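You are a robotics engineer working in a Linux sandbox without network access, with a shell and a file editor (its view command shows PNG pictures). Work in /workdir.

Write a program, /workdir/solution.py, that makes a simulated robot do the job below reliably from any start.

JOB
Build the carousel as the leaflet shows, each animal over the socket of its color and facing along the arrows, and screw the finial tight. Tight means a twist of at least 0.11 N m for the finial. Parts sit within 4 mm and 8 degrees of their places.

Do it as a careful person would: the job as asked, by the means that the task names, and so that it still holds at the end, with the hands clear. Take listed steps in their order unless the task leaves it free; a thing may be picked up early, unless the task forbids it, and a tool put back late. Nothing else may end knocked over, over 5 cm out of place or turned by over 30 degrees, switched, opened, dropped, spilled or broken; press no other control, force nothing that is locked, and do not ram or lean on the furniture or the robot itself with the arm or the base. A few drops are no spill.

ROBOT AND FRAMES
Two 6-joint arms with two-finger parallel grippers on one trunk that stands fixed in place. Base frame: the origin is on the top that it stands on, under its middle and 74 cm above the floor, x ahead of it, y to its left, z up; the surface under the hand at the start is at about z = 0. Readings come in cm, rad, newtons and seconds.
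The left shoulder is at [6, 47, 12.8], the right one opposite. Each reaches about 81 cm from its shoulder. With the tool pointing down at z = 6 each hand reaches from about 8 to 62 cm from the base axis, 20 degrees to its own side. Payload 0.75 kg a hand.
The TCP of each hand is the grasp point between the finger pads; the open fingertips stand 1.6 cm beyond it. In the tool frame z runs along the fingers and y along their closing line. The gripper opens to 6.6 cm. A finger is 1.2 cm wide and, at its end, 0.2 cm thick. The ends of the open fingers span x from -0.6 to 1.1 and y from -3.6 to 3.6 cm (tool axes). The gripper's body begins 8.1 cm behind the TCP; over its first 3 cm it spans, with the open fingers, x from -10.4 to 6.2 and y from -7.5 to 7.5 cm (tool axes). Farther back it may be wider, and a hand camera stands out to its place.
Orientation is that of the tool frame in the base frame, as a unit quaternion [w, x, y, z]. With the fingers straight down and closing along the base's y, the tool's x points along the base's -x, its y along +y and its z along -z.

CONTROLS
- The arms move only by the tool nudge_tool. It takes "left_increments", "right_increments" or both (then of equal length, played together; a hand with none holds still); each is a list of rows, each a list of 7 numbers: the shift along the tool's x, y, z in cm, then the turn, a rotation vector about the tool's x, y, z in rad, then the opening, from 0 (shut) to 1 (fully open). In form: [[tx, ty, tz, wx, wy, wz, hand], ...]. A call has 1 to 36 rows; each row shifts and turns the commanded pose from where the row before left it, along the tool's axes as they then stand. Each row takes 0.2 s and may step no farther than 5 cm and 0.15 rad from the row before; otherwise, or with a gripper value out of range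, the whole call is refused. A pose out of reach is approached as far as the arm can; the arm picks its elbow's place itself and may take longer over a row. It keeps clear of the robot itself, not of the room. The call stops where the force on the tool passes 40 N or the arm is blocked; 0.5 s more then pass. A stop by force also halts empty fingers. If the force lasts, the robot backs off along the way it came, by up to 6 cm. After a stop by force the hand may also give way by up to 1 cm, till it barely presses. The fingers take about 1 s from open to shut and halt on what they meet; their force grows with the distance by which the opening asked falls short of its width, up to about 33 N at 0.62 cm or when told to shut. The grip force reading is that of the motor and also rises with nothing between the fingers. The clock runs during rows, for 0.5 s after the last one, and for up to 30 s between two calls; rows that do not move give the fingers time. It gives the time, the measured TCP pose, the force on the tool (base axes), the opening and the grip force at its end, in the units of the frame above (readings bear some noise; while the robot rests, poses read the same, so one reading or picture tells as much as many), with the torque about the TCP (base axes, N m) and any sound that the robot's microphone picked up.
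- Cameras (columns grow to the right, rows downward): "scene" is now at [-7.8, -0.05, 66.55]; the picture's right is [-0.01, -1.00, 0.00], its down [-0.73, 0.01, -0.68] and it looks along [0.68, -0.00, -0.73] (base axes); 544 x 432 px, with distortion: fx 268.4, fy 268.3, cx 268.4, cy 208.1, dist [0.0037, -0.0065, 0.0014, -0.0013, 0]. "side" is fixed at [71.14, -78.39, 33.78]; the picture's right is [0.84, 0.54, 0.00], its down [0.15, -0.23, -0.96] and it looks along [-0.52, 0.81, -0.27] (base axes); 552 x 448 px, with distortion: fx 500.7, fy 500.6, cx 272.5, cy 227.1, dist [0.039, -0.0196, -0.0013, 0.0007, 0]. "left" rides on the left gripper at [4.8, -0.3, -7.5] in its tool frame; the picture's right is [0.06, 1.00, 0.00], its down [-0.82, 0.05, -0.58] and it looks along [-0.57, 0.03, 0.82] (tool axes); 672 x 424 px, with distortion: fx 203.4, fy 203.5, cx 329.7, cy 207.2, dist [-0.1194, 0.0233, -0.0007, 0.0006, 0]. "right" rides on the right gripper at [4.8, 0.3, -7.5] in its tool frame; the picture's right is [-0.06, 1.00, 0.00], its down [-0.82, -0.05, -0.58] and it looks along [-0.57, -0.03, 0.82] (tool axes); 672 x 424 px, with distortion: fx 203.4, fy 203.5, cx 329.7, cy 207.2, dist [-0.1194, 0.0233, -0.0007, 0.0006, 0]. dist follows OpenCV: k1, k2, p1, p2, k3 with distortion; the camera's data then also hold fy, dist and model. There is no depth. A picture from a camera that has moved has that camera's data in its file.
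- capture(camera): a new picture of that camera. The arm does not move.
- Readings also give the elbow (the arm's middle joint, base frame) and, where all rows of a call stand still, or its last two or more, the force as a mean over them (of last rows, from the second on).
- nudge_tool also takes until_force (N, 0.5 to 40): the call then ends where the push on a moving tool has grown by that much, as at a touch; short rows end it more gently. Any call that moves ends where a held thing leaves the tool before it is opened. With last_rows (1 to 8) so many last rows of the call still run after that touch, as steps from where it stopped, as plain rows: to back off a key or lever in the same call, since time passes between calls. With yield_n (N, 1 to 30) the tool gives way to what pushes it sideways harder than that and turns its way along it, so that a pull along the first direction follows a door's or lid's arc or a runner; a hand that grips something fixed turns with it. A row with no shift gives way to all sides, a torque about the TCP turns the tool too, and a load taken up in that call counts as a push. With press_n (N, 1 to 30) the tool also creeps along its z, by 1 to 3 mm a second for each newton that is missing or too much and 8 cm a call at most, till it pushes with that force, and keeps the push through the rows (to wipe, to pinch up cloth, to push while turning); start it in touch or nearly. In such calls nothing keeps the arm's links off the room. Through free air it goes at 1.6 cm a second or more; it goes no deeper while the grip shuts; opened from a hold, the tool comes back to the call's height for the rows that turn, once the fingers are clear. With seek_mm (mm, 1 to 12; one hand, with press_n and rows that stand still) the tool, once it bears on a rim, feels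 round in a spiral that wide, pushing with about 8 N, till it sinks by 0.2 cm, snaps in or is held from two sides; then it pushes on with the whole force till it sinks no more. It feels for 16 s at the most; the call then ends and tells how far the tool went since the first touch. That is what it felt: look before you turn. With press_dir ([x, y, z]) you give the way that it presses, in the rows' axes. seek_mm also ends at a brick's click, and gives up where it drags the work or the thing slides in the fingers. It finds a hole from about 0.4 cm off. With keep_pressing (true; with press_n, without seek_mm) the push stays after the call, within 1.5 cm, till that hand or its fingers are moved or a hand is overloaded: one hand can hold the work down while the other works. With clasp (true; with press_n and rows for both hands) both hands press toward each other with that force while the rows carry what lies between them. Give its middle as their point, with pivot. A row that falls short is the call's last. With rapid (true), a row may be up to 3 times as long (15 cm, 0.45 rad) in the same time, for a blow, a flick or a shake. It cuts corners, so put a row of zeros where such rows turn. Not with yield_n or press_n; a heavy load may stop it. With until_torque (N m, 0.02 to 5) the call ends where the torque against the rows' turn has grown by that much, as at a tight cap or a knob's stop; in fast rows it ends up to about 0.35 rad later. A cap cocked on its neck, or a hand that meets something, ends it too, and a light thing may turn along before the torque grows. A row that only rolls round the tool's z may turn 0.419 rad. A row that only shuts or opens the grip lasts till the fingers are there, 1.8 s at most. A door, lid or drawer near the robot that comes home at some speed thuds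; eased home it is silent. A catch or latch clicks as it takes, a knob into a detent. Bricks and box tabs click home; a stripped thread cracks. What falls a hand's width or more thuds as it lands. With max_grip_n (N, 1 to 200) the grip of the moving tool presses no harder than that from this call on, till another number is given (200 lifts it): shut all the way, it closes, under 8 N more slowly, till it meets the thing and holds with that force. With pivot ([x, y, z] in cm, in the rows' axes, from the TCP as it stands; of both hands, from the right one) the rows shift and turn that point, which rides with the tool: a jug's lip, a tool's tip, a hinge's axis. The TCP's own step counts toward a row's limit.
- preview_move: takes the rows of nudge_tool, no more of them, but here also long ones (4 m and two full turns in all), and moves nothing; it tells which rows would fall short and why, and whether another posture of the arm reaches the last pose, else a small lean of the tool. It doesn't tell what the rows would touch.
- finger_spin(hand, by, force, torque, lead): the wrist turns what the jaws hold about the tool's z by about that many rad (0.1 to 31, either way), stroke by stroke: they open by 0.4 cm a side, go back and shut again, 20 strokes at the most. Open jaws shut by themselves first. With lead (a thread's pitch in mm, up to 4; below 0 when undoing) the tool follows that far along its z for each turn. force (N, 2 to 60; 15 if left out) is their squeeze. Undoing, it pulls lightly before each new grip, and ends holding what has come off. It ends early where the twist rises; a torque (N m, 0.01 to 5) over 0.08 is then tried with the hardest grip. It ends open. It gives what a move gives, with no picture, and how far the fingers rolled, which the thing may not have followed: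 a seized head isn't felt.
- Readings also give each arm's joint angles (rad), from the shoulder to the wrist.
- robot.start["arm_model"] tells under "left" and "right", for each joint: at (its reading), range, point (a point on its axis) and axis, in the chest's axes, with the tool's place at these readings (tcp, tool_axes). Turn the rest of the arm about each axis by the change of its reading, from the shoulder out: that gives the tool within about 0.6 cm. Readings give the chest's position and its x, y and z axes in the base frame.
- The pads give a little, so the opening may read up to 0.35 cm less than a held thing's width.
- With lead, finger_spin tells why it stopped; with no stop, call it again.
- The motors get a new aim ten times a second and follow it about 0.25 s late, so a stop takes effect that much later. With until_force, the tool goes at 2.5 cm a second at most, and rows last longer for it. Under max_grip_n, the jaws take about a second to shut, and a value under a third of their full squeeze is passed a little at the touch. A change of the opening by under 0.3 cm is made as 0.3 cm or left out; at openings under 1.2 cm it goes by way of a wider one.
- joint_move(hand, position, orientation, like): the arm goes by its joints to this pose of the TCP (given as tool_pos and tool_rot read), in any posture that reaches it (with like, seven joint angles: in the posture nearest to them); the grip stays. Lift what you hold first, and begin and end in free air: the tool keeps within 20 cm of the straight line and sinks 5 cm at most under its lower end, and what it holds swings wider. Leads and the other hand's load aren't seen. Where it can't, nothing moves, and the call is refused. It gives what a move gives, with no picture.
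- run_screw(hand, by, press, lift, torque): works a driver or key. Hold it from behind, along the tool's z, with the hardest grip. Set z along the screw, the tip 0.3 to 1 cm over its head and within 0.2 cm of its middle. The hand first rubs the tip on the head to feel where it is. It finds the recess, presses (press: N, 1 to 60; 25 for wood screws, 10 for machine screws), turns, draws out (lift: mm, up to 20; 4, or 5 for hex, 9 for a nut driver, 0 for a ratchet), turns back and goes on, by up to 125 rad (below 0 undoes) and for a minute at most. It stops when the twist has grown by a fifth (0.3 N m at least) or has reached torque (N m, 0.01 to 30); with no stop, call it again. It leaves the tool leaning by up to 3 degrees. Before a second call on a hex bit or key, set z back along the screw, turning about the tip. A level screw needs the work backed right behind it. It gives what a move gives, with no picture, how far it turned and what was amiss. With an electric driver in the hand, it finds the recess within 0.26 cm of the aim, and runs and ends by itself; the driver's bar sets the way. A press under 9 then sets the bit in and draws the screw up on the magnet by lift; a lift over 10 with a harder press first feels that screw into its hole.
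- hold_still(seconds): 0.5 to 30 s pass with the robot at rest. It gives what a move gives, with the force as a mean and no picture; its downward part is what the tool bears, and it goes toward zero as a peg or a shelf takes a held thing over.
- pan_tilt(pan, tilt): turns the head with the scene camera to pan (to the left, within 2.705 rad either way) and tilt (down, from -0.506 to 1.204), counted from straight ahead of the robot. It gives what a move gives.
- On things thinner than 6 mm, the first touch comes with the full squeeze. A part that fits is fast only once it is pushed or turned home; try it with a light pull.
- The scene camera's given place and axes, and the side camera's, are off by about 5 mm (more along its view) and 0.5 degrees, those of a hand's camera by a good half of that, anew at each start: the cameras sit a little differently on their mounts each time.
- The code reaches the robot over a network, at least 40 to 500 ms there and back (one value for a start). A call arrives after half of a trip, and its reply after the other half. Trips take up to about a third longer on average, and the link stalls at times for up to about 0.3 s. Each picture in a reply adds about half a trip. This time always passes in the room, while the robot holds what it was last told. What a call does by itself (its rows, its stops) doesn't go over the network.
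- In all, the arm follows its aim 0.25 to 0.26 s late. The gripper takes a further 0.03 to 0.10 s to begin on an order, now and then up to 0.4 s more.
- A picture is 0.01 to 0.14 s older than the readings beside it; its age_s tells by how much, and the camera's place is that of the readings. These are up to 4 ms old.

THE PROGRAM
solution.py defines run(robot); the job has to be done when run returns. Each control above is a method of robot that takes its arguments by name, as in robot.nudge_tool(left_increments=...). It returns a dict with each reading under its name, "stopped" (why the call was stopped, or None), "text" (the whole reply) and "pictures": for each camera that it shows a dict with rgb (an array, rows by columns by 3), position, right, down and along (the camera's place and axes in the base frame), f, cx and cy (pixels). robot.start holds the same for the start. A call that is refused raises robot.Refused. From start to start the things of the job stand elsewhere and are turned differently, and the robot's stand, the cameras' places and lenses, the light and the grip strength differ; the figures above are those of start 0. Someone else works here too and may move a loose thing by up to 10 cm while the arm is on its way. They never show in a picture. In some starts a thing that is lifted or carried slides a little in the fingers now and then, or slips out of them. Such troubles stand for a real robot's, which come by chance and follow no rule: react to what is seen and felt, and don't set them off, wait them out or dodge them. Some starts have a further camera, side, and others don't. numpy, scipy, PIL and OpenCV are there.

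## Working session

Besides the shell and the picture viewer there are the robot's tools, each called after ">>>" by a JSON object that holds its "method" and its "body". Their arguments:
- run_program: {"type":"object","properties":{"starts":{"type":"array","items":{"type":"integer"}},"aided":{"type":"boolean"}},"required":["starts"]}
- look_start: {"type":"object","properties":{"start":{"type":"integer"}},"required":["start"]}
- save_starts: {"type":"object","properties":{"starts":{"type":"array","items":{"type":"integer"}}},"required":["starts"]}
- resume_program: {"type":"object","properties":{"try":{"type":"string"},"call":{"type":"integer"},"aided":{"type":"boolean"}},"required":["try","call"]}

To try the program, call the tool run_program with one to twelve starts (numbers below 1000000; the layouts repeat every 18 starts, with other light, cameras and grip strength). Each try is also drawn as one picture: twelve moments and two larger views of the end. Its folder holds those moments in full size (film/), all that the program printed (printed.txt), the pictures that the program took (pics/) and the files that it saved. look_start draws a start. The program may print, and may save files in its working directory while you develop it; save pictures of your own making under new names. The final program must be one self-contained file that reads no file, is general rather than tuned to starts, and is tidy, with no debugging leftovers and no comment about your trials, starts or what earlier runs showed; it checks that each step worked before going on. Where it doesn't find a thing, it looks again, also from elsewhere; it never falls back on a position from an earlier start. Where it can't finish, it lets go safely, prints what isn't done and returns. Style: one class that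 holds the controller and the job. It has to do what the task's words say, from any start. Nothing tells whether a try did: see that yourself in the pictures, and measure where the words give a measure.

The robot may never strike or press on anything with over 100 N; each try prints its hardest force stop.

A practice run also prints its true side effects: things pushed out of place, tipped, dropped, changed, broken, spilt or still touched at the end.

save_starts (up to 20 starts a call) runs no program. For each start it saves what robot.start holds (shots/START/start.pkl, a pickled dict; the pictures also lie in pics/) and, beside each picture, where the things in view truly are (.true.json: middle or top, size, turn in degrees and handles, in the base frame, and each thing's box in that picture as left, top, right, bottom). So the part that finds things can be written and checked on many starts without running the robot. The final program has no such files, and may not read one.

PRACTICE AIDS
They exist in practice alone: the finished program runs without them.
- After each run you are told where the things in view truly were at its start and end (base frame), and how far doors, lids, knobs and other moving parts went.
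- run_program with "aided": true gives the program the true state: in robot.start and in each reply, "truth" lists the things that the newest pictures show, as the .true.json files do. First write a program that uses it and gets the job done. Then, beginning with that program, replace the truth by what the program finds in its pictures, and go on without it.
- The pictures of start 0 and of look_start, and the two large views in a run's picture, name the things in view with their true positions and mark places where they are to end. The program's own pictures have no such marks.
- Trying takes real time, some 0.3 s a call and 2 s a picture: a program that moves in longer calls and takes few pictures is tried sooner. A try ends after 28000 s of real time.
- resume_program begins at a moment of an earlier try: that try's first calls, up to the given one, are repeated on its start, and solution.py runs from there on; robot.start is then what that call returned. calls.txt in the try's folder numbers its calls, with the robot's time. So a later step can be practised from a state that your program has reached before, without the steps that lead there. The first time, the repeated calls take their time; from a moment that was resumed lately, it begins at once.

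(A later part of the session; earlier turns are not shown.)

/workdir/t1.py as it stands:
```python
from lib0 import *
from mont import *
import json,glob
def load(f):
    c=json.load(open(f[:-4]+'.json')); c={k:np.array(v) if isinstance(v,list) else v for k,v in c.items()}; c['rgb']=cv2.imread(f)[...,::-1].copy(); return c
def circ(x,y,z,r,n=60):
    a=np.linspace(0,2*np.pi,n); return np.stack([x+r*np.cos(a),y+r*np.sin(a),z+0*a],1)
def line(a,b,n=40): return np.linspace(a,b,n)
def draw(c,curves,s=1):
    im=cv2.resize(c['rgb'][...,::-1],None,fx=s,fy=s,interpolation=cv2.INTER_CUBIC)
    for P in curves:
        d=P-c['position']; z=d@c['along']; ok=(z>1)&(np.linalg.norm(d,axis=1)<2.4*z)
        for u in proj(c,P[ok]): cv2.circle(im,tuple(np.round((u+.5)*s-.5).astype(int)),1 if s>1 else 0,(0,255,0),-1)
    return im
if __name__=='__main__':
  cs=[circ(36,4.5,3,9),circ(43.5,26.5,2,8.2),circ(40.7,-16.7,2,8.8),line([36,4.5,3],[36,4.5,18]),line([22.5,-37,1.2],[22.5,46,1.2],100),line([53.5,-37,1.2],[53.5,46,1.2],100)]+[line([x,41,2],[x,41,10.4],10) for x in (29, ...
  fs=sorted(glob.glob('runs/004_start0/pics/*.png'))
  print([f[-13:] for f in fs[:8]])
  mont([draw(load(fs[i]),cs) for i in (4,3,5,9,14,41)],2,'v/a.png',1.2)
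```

View /workdir/v/a.png

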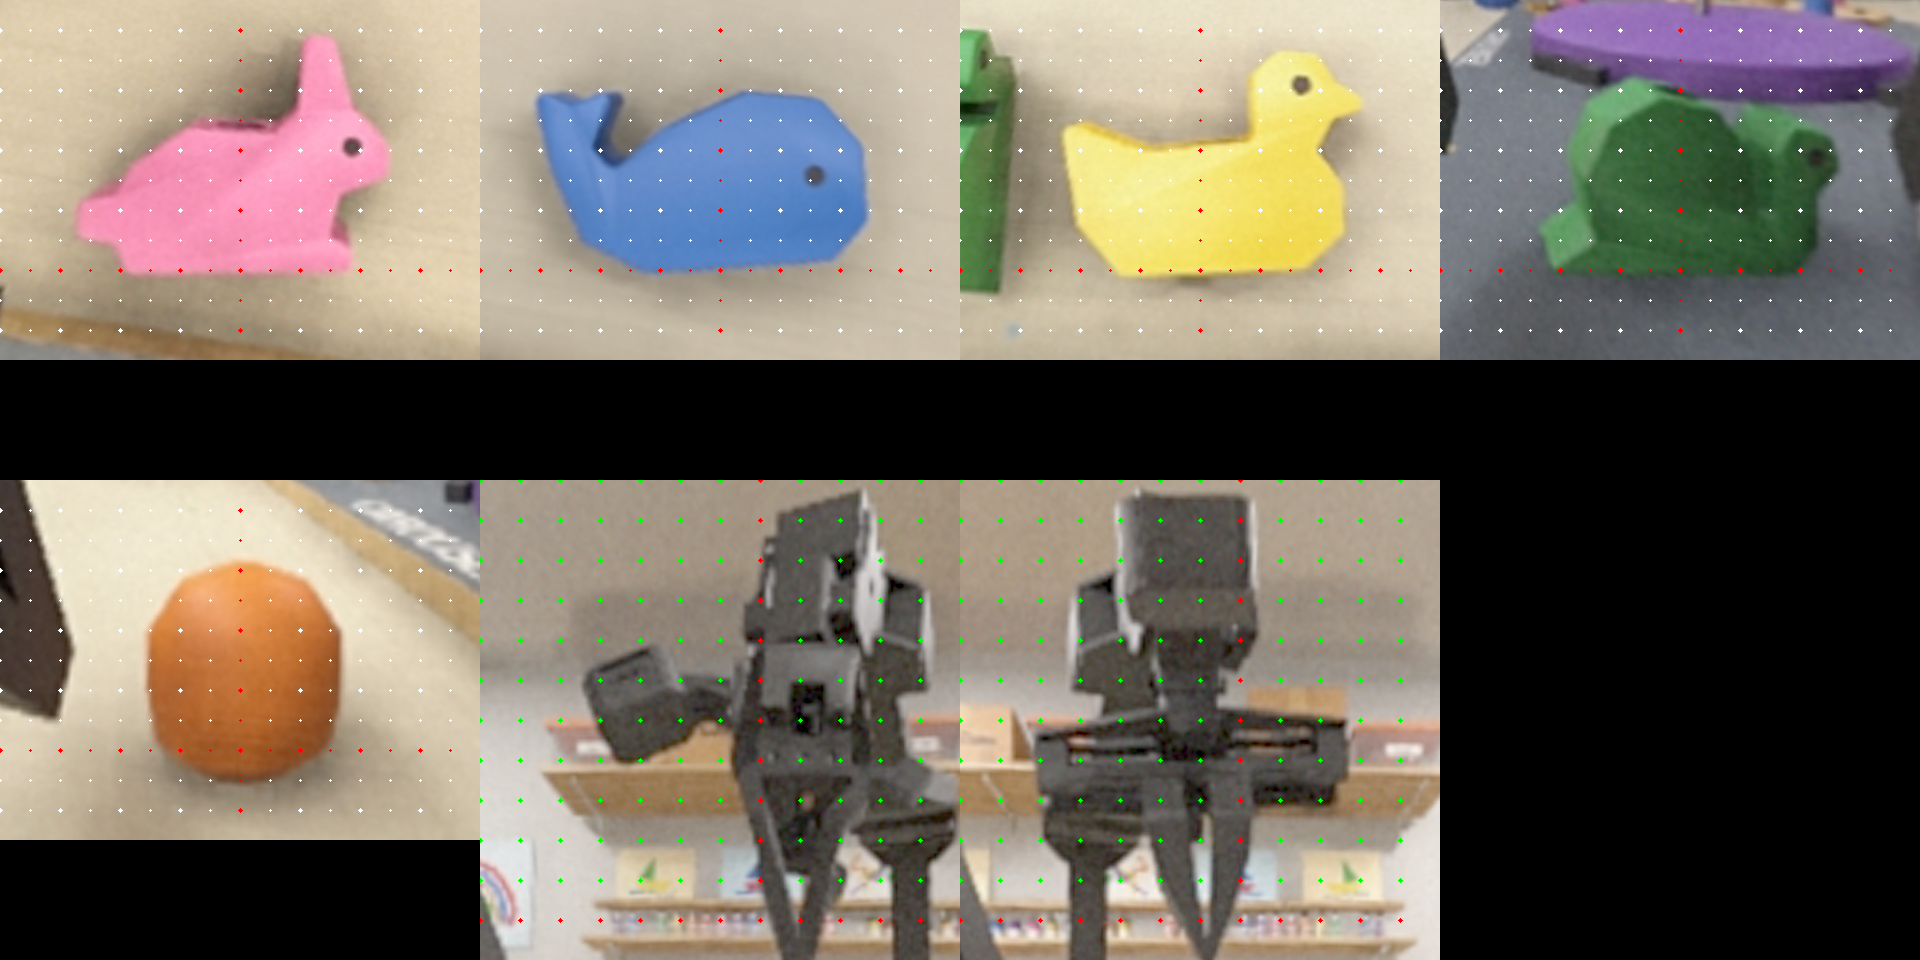

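```bash
cd /workdir && ls && cat dev/guard.py dev/base0.py dev/kin.py dev/vis0.py
```

```text
cal0.pkl
cal3.pkl
dev
lib0.py
mock0.py
mont.py
pics
runs
shots
solution.py
start0
t.py
t1.py
t2.py
t3.py
t4.py
t5.py
t6.py
t7.py
v
import threading as _th, time as _tm, ctypes as _ct, os as _os
def guard(seconds):
    main=_th.get_ident(); t0=_tm.time()
    def watch():
        e=_th.Event(); e.wait(seconds)
        print('WATCHDOG',_tm.time()-t0,flush=True)
        _ct.pythonapi.PyThreadState_SetAsyncExc(_ct.c_ulong(main),_ct.py_object(KeyboardInterrupt))
        e.wait(60); _os._exit(1)
    _th.Thread(target=watch,daemon=True).start()
import numpy as np, cv2, pickle
from scipy.spatial.transform import Rotation as Rot
DOWN=np.diag([-1.,1,-1])
def rz(a): return Rot.from_rotvec([0,0,a]).as_matrix()
def ry(a): return Rot.from_rotvec([0,a,0]).as_matrix()
def rx(a): return Rot.from_rotvec([a,0,0]).as_matrix()
def qm(q): return Rot.from_quat([q[1],q[2],q[3],q[0]]).as_matrix()
class B:
    def __init__(s,robot):
        s.r=robot; s.last=robot.start; s.cmd={h:s.pose(h) for h in('left','right')}; s.op={'left':1.,'right':1.}
        s.log=[]
    def pose(s,h): return np.array(s.last[h+'_tool_pos'],float),qm(s.last[h+'_tool_rot'])
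    def rows(s,h,p,R,op=None,step=3,astep=.14):
        p0,R0=s.cmd[h]; op=s.op[h] if op is None else op
        w=Rot.from_matrix(R0.T@R).as_rotvec()
        n=int(max(1,np.ceil(np.linalg.norm(p-p0)/step),np.ceil(np.linalg.norm(w)/astep)))
        out=[]
        for i in range(n):
            Ri=R0@Rot.from_rotvec(w*i/n).as_matrix()
            out.append([*map(float,Ri.T@(p-p0)/n),*map(float,w/n),float(op)])
        s.cmd[h]=(p,R); s.op[h]=op
        return out
    def go(s,h,p,R,op=None,step=3,**k):
        p=np.array(p,float); rows=s.rows(h,p,R,op,step)
        while rows:
            s.last=s.r.nudge_tool(**{h+'_increments':rows[:36]},**k); rows=rows[36:]
        q,Q=s.pose(h)
        print(h,'go',p.round(2),'err',(q-p).round(2),np.degrees(Rot.from_matrix(Q@R.T).as_rotvec()).round(1),s.last['stopped'],'F',s.last[h+'_force'],'t',s.last['clock'],list(s.last.get('pictures',{})))
        return s.last
    def cap(s,c):
        r=s.r.capture(camera=c); s.log.append(r); return r['pictures'][c]
    def save(s): pickle.dump(s.log,open('log.pkl','wb'))
SIDE={'left':1.,'right':-1.}
LIM=np.array([[-3.05,3.05],[-1.81,1.22],[0.035,3.1],[-3.05,3.05],[-1.83,2.199],[-3.05,3.05]])
def fk(h,q):
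    s=SIDE[h]; R=rz(-s*q[0])@ry(q[1]); p=np.array([6,47*s,12.8])+R@[5.955,0,30]; e=p
    R=R@ry(q[2]); p=p+R@[0,0,30]; w=p
    R=R@rz(-s*q[3])@ry(q[4])@rz(-s*q[5])
    return p+R@[0,0,19.99],R,e,w
def ik(h,p,R,flip=False):
    s=SIDE[h]; w=np.array(p)-19.99*R[:,2]-[6,47*s,12.8]
    yaw=np.arctan2(w[1],w[0]); r=np.hypot(w[0],w[1]); d=np.hypot(r,w[2]); a=np.hypot(5.955,30); off=np.arctan2(5.955,30)
    c=(d*d-a*a-900)/(60*a)
    if abs(c)>1: return None
    el=np.arccos(c); sh=np.arctan2(r,w[2])-np.arctan2(30*np.sin(el),a+30*np.cos(el))-off
    M=(rz(yaw)@ry(sh+el+off)).T@R
    b=np.arccos(np.clip(M[2,2],-1,1)); al=np.arctan2(M[1,2],M[0,2]); g=np.arctan2(M[2,1],-M[2,0])
    if flip: b=-b; al=(al+2*np.pi)%(2*np.pi)-np.pi; g=(g+2*np.pi)%(2*np.pi)-np.pi
    return np.array([-s*yaw,sh,el+off,-s*al,b,-s*g])
def okq(q,m=0.): return q is not None and bool(np.all(q>LIM[:,0]+m) and np.all(q<LIM[:,1]-m))
def tool(az,tilt,roll=0.): return rz(az)@ry(-tilt)@DOWN@rz(roll)
def ray(c,uv):
    K=np.array([[c['f'],0,c['cx']],[0,c['fy'],c['cy']],[0,0,1]])
    n=cv2.undistortPointsIter(np.array(uv,float).reshape(-1,1,2),K,np.array(c['dist'],float),None,None,(3,30,1e-9)).reshape(-1,2)
    return n[:,:1]*np.array(c['right'])+n[:,1:]*np.array(c['down'])+np.array(c['along'])
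def onz(c,uv,z):
    r=ray(c,uv); return np.array(c['position'])+r*((z-c['position'][2])/r[:,2:])
def proj(c,P):
    d=np.array(P,float).reshape(-1,3)-c['position']; z=d@c['along']; x=d@c['right']/z; y=d@c['down']/z
    k1,k2,p1,p2,k3=c['dist']; r=x*x+y*y; g=1+k1*r+k2*r*r+k3*r**3
    return np.stack([c['f']*(x*g+2*p1*x*y+p2*(r+2*x*x))+c['cx'],c['fy']*(y*g+p1*(r+2*y*y)+2*p2*x*y)+c['cy']],1)
def goj(b,h,p,R,op=None,**kw):
    q0=ik(h,*b.cmd[h]); q1=ik(h,p,R)
    assert okq(q1),(h,p,q1)
    n=int(max(1,np.ceil(np.abs(q1-q0).max()/.05)))
    rows=[]
    for i in range(1,n+1):
        P,Q=fk(h,q0+(q1-q0)*i/n)[:2]
        if i==n: P,Q=np.array(p,float),R
        rows+=b.rows(h,P,Q,op,4.5)
    for i in range(0,len(rows),36):
        b.last=b.r.nudge_tool(**{h+'_increments':rows[i:i+36]},**kw)
    b.log.append(dict(b.last,h=h,cmd=b.cmd[h],n=n))
    if b.last['stopped']: print('stopped',b.last['stopped'])
# hue, hue half width, least saturation, least value
PAINT={'purple':(274,24,.28,.10),'blue':(219,14,.45,.16),'teal':(179,18,.4,.15),'green':(125,32,.35,.12),'yellow':(46,11,.56,.22),
       'orange':(24,9,.62,.3),'red':(2,12,.52,.2),'pink':(336,16,.3,.3),'wood':(35,9,.33,.35),'brass':(42,14,.56,.2)}
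def soft(x): return np.clip(.5+x,0,1)
def lathe(prof,n=40):
    a=np.linspace(0,2*np.pi,n,endpoint=False)
    return np.concatenate([np.stack([r*np.cos(a),r*np.sin(a),z+0*a],1) for r,z in prof])
class View:
    def __init__(s,c,gain=(1,1,1),hide=None):
        s.c=c; s.rgb=c['rgb'].astype(np.float32)*np.float32(gain)/255
        s.p=np.array(c['position'],float); u,_,v=np.linalg.svd(np.stack([c['right'],c['down'],c['along']],1)); s.R=u@v
        s.hsv=cv2.cvtColor(cv2.GaussianBlur(s.rgb,(0,0),.6),cv2.COLOR_RGB2HSV); s.maps={}
        s.free=np.ones(s.rgb.shape[:2],bool) if hide is None else ~hide
    def pix(s,C):
        c=s.c; z=np.maximum(C[:,2],1e-3); x=C[:,0]/z; y=C[:,1]/z
        k1,k2,p1,p2,k3=c['dist']; r=np.minimum(x*x+y*y,6); g=1+r*(k1+r*(k2+r*k3))
        return np.stack([c['f']*(x*g+2*p1*x*y+p2*(r+2*x*x))+c['cx'],c['fy']*(y*g+p1*(r+2*y*y)+2*p2*x*y)+c['cy']],1)
    def paint(s,n):
        if n not in s.maps:
            H,S,V=s.hsv[...,0],s.hsv[...,1],s.hsv[...,2]
            if n=='board': m=soft((s.rgb[...,2]-s.rgb[...,0])/(V+.05)/.08)*soft((.42-S)/.1)
            elif n=='canopy': m=np.maximum(s.paint('red'),soft((V-.55)/.1)*soft((.18-S)/.1))
            elif n=='white': m=soft((V-.45)/.15)*soft((.2-S)/.1)
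            else:
                h,w,s0,v0=PAINT[n]; m=soft((w-np.abs((H-h+180)%360-180))/6)*soft((S-s0)/.12)*soft((V-v0)/.08)
            s.maps[n]=m.astype(np.float32)
        return s.maps[n]
    def edges(s,uv,n,paint,reach):
        t=np.arange(-reach-3,reach+3.1,.5,dtype=np.float32)
        P=(uv[:,None]+t[:,None]*n[:,None]).astype(np.float32)
        m=cv2.remap(s.paint(paint),P[...,0],P[...,1],cv2.INTER_LINEAR)
        c=cv2.remap(s.rgb,P[...,0],P[...,1],cv2.INTER_CUBIC)
        K=len(t)-12; sl=lambda a,k:a[:,6+k:6+k+K]
        ins=(sl(m,-2)+sl(m,-3)+sl(m,-4))/3; out=(sl(m,3)+sl(m,4)+sl(m,5))/3
        g=np.linalg.norm(sl(c,1)-sl(c,-1),axis=2)
        sc=ins*(1-out)*g/(g+.1)*np.exp(-.5*(t[6:-6]/(reach+1))**2)
        k=sc.argmax(1); i=np.arange(len(k)); best=sc[i,k]
        w=c[i[:,None],k[:,None]+6+np.arange(-4,5)]
        fg,bg=w[:,0],w[:,-1]; d=fg-bg; dd=(d*d).sum(1)+1e-6
        a=np.clip(((w-bg[:,None])*d[:,None]).sum(2)/dd[:,None],-.2,1.2)
        off=t[k+6]-2+.5*(a.sum(1)-.5)
        return off,(best>.12)&(np.abs(off-t[k+6])<1.1)&(dd>.005)
    def usable(s,uv):
        h,w=s.free.shape; ok=(uv[:,0]>4)&(uv[:,0]<w-5)&(uv[:,1]>4)&(uv[:,1]<h-5)
        ok[ok]=s.free[uv[ok,1].astype(int),uv[ok,0].astype(int)]
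        return ok
def hull_samples(v,C,step):
    if C[:,2].min()<.5: return None
    xy=C[:,:2]/C[:,2:]; i=cv2.convexHull(xy.astype(np.float32),returnPoints=False)[:,0]; j=np.roll(i,-1)
    L=np.linalg.norm(v.pix(C[j])-v.pix(C[i]),axis=1)+1e-9; cum=np.r_[0,np.cumsum(L)]
    n=int(np.clip(cum[-1]/step,8,160)); u=(np.arange(n)+.5)/n*cum[-1]; k=np.searchsorted(cum,u)-1
    return i[k],j[k],((u-cum[k])/L[k])[:,None]
```

View /workdir/start0/pics/000_scene.png

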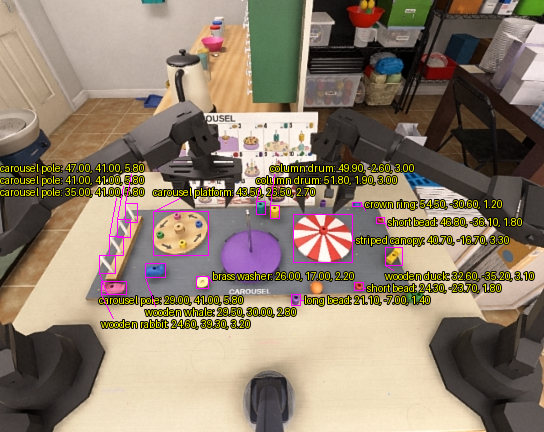

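```bash
cd /workdir && ls runs runs/003_start0/pics | head -80; ls v | head -100; cat shots/0/pics/000_scene.true.json | head -c 2500; cat t3.py t4.py t5.py
```

```text
runs:
002_start0
003_start0
004_start0
004_start3
005_start0
005_start3
006_start13
006_start2
006_start7
006_start8

runs/003_start0/pics:
000_left.json
000_left.png
000_right.json
000_right.png
000_scene.json
000_scene.png
000_side.json
000_side.png
005_left.json
005_left.png
007_left.json
007_left.png
009_left.json
009_left.png
012_left.json
012_left.png
014_left.json
014_left.png
016_left.json
016_left.png
019_left.json
019_left.png
022_left.json
022_left.png
025_left.json
025_left.png
027_left.json
027_left.png
033_right.json
033_right.png
036_right.json
036_right.png
038_right.json
038_right.png
040_right.json
040_right.png
042_right.json
042_right.png
045_right.json
045_right.png
049_right.json
049_right.png
051_right.json
051_right.png
053_right.json
053_right.png
a.png
b.png
sc0.png
sc1.png
sc2.png
{"time_s": 0.0, "things": [{"name": "brass washer", "centre": [26.0, 17.0, 2.2], "size": [3.2, 3.2, 0.4], "yaw": -90.0, "tilt": 0, "foot_top_z": [2.0, 2.4], "box": [196, 276, 208, 288]}, {"name": "carousel platform", "centre": [43.5, 26.5, 2.7], "size": [16.4, 16.4, 3.0], "yaw": -70.0, "tilt": 0, "foot_top_z": [1.2, 4.2], "box": [153, 211, 208, 255]}, {"name": "column drum", "centre": [51.8, 1.9, 3.0], "size": [3.0, 3.0, 3.6], "yaw": 95.0, "tilt": 0, "foot_top_z": [1.2, 4.8], "box": [256, 201, 265, 214]}, {"name": "column drum", "centre": [49.9, -2.6, 3.0], "size": [3.0, 3.0, 3.6], "yaw": 5.0, "tilt": 0, "foot_top_z": [1.2, 4.8], "box": [270, 205, 279, 218]}, {"name": "striped canopy", "centre": [40.7, -16.7, 3.3], "size": [17.6, 17.6, 4.2], "yaw": 7.0, "tilt": 0, "foot_top_z": [1.2, 5.4], "box": [293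, 214, 352, 262]}, {"name": "crown ring", "centre": [54.5, -30.6, 1.2], "size": [2.8, 2.8, 1.2], "yaw": 152.0, "tilt": 37, "foot_top_z": [-0.4, 2.7], "box": [352, 202, 361, 206]}, {"name": "carousel pole", "centre": [29.0, 41.0, 5.8], "size": [0.8, 0.8, 9.2], "yaw": -90.0, "tilt": 0, "foot_top_z": [1.2, 10.4], "box": [99, 255, 115, 273]}, {"name": "short bead", "centre": [24.3, -23.7, 1.8], "size": [1.9, 1.9, 1.2], "yaw": -170.0, "tilt": 0, "foot_top_z": [1.2, 2.4], "box": [354, 282, 363, 290]}, {"name": "wooden duck", "centre": [32.6, -35.2, 3.1], "size": [5.3, 1.6, 3.7], "yaw": -50.0, "tilt": 0, "foot_top_z": [1.2, 4.9], "box": [385, 247, 402, 265]}, {"name": "carousel pole", "centre": [35.0, 41.0, 5.8], "size": [0.8, 0.8, 9.2], "yaw": -90.0, "tilt": 0, "foot_top_z": [1.2, 10.4], "box": [109, 236, 123, 255]}, {"name": "long bead", "centre": [21.1, -7.0, 1.4], "size": [1.9, 1.9, 2.8], "yaw": 125.0, "tilt": 0, "foot_top_z": [0.0, 2.8], "box": [291, 294, 300, 305]}, {"name": "wooden whale", "centre": [29.5, 30.0, 2.8], "size": [5.2, 1.6, 3.2], "yaw": 101.0, "tilt": 0, "foot_top_z": [1.2, 4.4], "box": [145, 263, 165, 277]}, {"name": "carousel pole", "centre": [41.0, 41.0, 5.8], "size": [0.8, 0.8, 9.2], "yaw": -90.0, "tilt": 0, "foot_top_z": [1.2, 10.4], "box": [117, 219, 130, 237]}, {"name": "short bead", "centre": [46.8, -36.1, 1.8], "size": [1.9, 1.9, 1.2], "yaw": -2.0, "tilt": 0, "foot_top_z": [1.2, 2.4], "box": [376, 217, 384, 223]}, {"name": "wooden rabbit", "centre": [24.6, 39.3, 3.2], "size": [5.1, 1.6, 3.9], "yaw": 97.0, "tilt": 0, "foot_top_z": [1.2, 5.1], "box": [101, 281, 126, 294]}, {"name": "carousel pole", "centre": [47.0, 41.0, 5.8], "size": [0.8,from t1 import *
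from scipy.optimize import least_squares
import sys
np.set_printoptions(precision=2,suppress=True,linewidth=200)
S=int(sys.argv[1]); run=f'runs/004_start{S}'
T={0:dict(pl=(43.5,26.5,-70),ca=(40.7,-16.7),d=[(51.8,1.9),(49.9,-2.6)]),3:dict(pl=(42.1,25.1,93),ca=(43.5,-17.5),d=[(52.3,-4.6),(48.5,3.5)])}[S]
fs=[f for f in sorted(glob.glob(run+'/pics/*.png')) if 'left' in f or 'right' in f]
cs=[load(f) for f in fs]
hide={}
for h in SIDE:
    d=np.median([c['rgb'].max(2) for c,f in zip(cs,fs) if h in f],0)<75
    d=cv2.morphologyEx(d.astype(np.uint8),cv2.MORPH_CLOSE,np.ones((25,25),np.uint8)); hide[h]=cv2.dilate(d,np.ones((13,13),np.uint8))>0
Vs=[View(c,hide=hide['left' if 'left' in f else 'right']) for c,f in zip(cs,fs)]
names='bx by br bz x0 x1 y0 y1 plz caz sr sz srad sa'.split(); g=np.array([35,4.5,8.8,2.8,22,54,-37,46,2,2,.95,3.2,5.6,0.])
def bodies(g):
    bx,by,br,bz,x0,x1,y0,y1,plz,caz,sr,sz,srad,sa=g; o=[]
    o.append(('purple',lathe([(br,1.2),(br,bz)],64)+[bx,by,0]))
    o.append(('wood',lathe([(8.2,1.2),(8.2,plz)],64)+[*T['pl'][:2],0]))
    o.append(('canopy',lathe([(8.8,1.2),(8.8,caz)],64)+[*T['ca'],0]))
    for n,p in zip(('teal','yellow'),T['d']): o.append((n,lathe([(1.4,1.2),(1.5,1.3),(1.5,4.7),(1.4,4.8)],24)+[*p,0]))
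    for k,n in enumerate(('blue','pink','green')):
        a=np.radians(T['pl'][2]+90*k)+sa; o.append((n,lathe([(sr,plz),(sr,sz)],24)+[T['pl'][0]+srad*np.cos(a),T['pl'][1]+srad*np.sin(a),0]))
    o.append(('board',np.array([[x0,y0,1.2],[x1,y0,1.2],[x1,y1,1.2],[x0,y1,1.2]])))
    return o
def cam(v,x): return v.p+x[:3],Rot.from_rotvec(x[3:]).as_matrix()@v.R
def corr(v,x,B,reach):
    p,R=cam(v,x); out=[]
    for b,(n,V) in enumerate(B):
        C=(V-p)@R
        if n=='board': i=np.repeat(np.arange(4),[30,80,30,80]); j=(i+1)%4; t=np.concatenate([np.linspace(.02,.98,k) for k in (30,80,30,80)])[:,None]; i,j=j,i
        else:
            r=hull_samples(v,C,4)
            if r is None: continue
            i,j,t=r
        X=C[i]*(1-t)+C[j]*t; uv=v.pix(X); d=v.pix(X+1e-3*(C[j]-C[i]))-uv; N=np.stack([d[:,1],-d[:,0]],1); N/=np.linalg.norm(N,axis=1,keepdims=True)+1e-12
        ok=v.usable(uv)&(X[:,2]>2)&(np.linalg.norm(X,axis=1)<60)&(np.linalg.norm(X,axis=1)<2.4*X[:,2])
        if ok.sum()<4: continue
        i,j,t,uv,N=i[ok],j[ok],t[ok],uv[ok],N[ok]
        off,ok=v.edges(uv,N,n,reach)
        if ok.sum()>3: out.append((b,i[ok],j[ok],t[ok],N[ok],(uv*N).sum(1)[ok]+off[ok]))
    return out
def res(v,x,B,K):
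    p,R=cam(v,x); X=np.concatenate([B[b][1][i]*(1-t)+B[b][1][j]*t for b,i,j,t,N,m in K])
    return (v.pix((X-p)@R)*np.concatenate([k[4] for k in K])).sum(1)-np.concatenate([k[5] for k in K])
X=np.zeros((len(Vs),6))
for reach in (16,12,8,6,4,3,2,2,2):
    B=bodies(g); Ks=[corr(v,x,B,reach) for v,x in zip(Vs,X)]
    for it in range(3):
        B=bodies(g); Bs=[bodies(g+np.eye(len(g))[k]*1e-3) for k in range(len(g))]; n=len(g)+X.size; A=np.zeros((n,n)); bb=np.zeros(n); rms=[]
        for a,(v,x,K) in enumerate(zip(Vs,X,Ks)):
            r=res(v,x,B,K); J=np.stack([(res(v,x,Bk,K)-r)/1e-3 for Bk in Bs]+[(res(v,x+np.eye(6)[k]*1e-4,B,K)-r)/1e-4 for k in range(6)],1)
            w=1/(1+(r/(reach/4))**2); ix=np.r_[0:len(g),len(g)+6*a:len(g)+6*a+6]
            A[np.ix_(ix,ix)]+=J.T@(J*w[:,None]); bb[ix]-=J.T@(r*w); rms.append(np.median(np.abs(r)))
        P=np.r_[np.full(len(g),1e4 if reach>12 else 10),np.tile([1,1,1,100,100,100],len(Vs))*reach]
        d=np.linalg.solve(A+np.diag(P),bb-P*np.r_[0*g,X.ravel()]); g=g+d[:len(g)]; X+=d[len(g):].reshape(-1,6)
print(dict(zip(names,g.round(2).tolist())))
print(np.array(rms))
pickle.dump([(f,v.p,v.R,*cam(v,x),r,len(res(v,x,B,K))) for f,v,x,r,K in zip(fs,Vs,X,rms,Ks)],open(f'cal{S}.pkl','wb'))
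ims=[]
for a in (2,5,9,39):
    v=Vs[a]; p,R=cam(v,X[a]); im=v.c['rgb'][...,::-1].copy(); B=bodies(g)
    for b,i,j,t,N,m in Ks[a]:
        for u in v.pix((B[b][1][i]*(1-t)+B[b][1][j]*t-p)@R): im[int(u[1]+.5),int(u[0]+.5)]=(0,255,0)
    ims.append(im)
mont(ims,2,'v/a.png',1.2)
from lib0 import *
from scipy.optimize import least_squares
np.set_printoptions(precision=2,suppress=True,linewidth=200)
d=pickle.load(open('shots/0/start.pkl','rb'))
def mount(h):
    s=SIDE[h]; al=np.array([-.5725,.0346*s,.8192]); ri=np.array([.0603*s,.9982,0]); al/=np.linalg.norm(al); ri-=al*(al@ri); ri/=np.linalg.norm(ri)
    return np.array([4.75,-.28*s,-7.5]),np.stack([ri,np.cross(al,ri),al],1)
def data(S,h):
    o=[]
    for f,p,R,P,Q,r,n in pickle.load(open(f'cal{S}.pkl','rb')):
        if h not in f or r>.3: continue
        m,M=mount(h); Rt=R@M.T; pt=p-Rt@m; Qt=Q@M.T; Pt=P-Qt@m
        o.append((ik(h,pt,Rt),pt,Rt,Pt,Qt,n,p,P))
    return o
if __name__=='__main__':
  for S,h in ((0,'left'),(3,'right')):
    for q,pt,Rt,Pt,Qt,n,p,P in data(S,h):
        w=Rot.from_matrix(Qt@Rt.T).as_rotvec(); Z=rz(SIDE[h]*q[0])
        print(q,'dp arm',Z@(Pt-pt),'w arm',Z@np.degrees(w),'w tool',Rt.T@np.degrees(w),n)
from t4 import *
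def frames(h,q):
    s=SIDE[h]; o=[]; p=np.array([6,47*s,12.8]); R=rz(-s*q[0]); o.append((p,np.array([0,0,-s])))
    o.append((p,R[:,1])); R=R@ry(q[1]); p=p+R@[5.955,0,30]; o.append((p,R[:,1])); R=R@ry(q[2]); p=p+R@[0,0,30]
    o.append((p,-s*R[:,2])); R=R@rz(-s*q[3]); o.append((p,R[:,1])); R=R@ry(q[4]); o.append((p,-s*R[:,2])); R=R@rz(-s*q[5])
    return o,p+19.99*R[:,2],R
def grav(h,q):
    o,p,R=frames(h,q); w=o[3][0]; e=o[2][0]; sh=o[1][0]
    ms=[(1,sh+(e-sh)*.7,.8),(2,e+(w-e)*.35,.32),(2,e+(w-e)*.85,.41),(5,w+R@[-.8,0,11],.75)]
    return np.array([sum(m*9.81*np.cross(c-o[j][0],[0,0,-1])@o[j][1]/100 for k,c,m in ms if k>=j) for j in range(6)])
def model(h,q,x,mode):
    G=grav(h,q); dq=x[:6]*.01+np.r_[0,x[12:17]]*G*.01
    P,Q=fk(h,q+dq)[:2]
    if mode>=1: p0=fk(h,q)[0]; P=p0+(P-p0)*(1+x[17])+x[18:21]
    return P+Q@x[6:9],Q@Rot.from_rotvec(x[9:12]*.01).as_matrix()
if __name__=='__main__':
 for S in (0,3):
  for h in SIDE:
    D=data(S,h); m,_=mount(h)
    for mode in (-1,0,1):
        def f(x,raw=False):
            r=[]
            for q,pt,Rt,Pt,Qt,n,p,P in D:
                a,A=model(h,q,x,mode); r.append(np.r_[(a+A@m-P)*10,np.degrees(Rot.from_matrix(A@Qt.T).as_rotvec())*5])
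            return np.array(r) if raw else np.r_[np.ravel(r),x*.03,x[12:17]*(1e3 if mode<0 else 0)]
        x=least_squares(f,np.zeros(21),loss='soft_l1').x; r=f(x,True)
        print(S,h,mode,'rms mm',r[:,:3].std(0),'deg',r[:,3:].std(0)/5,'off',np.degrees(x[:6]*.01),'cam',x[6:9],np.degrees(x[9:12]*.01),'k',x[12:17],x[17:] if mode==1 else '')
```

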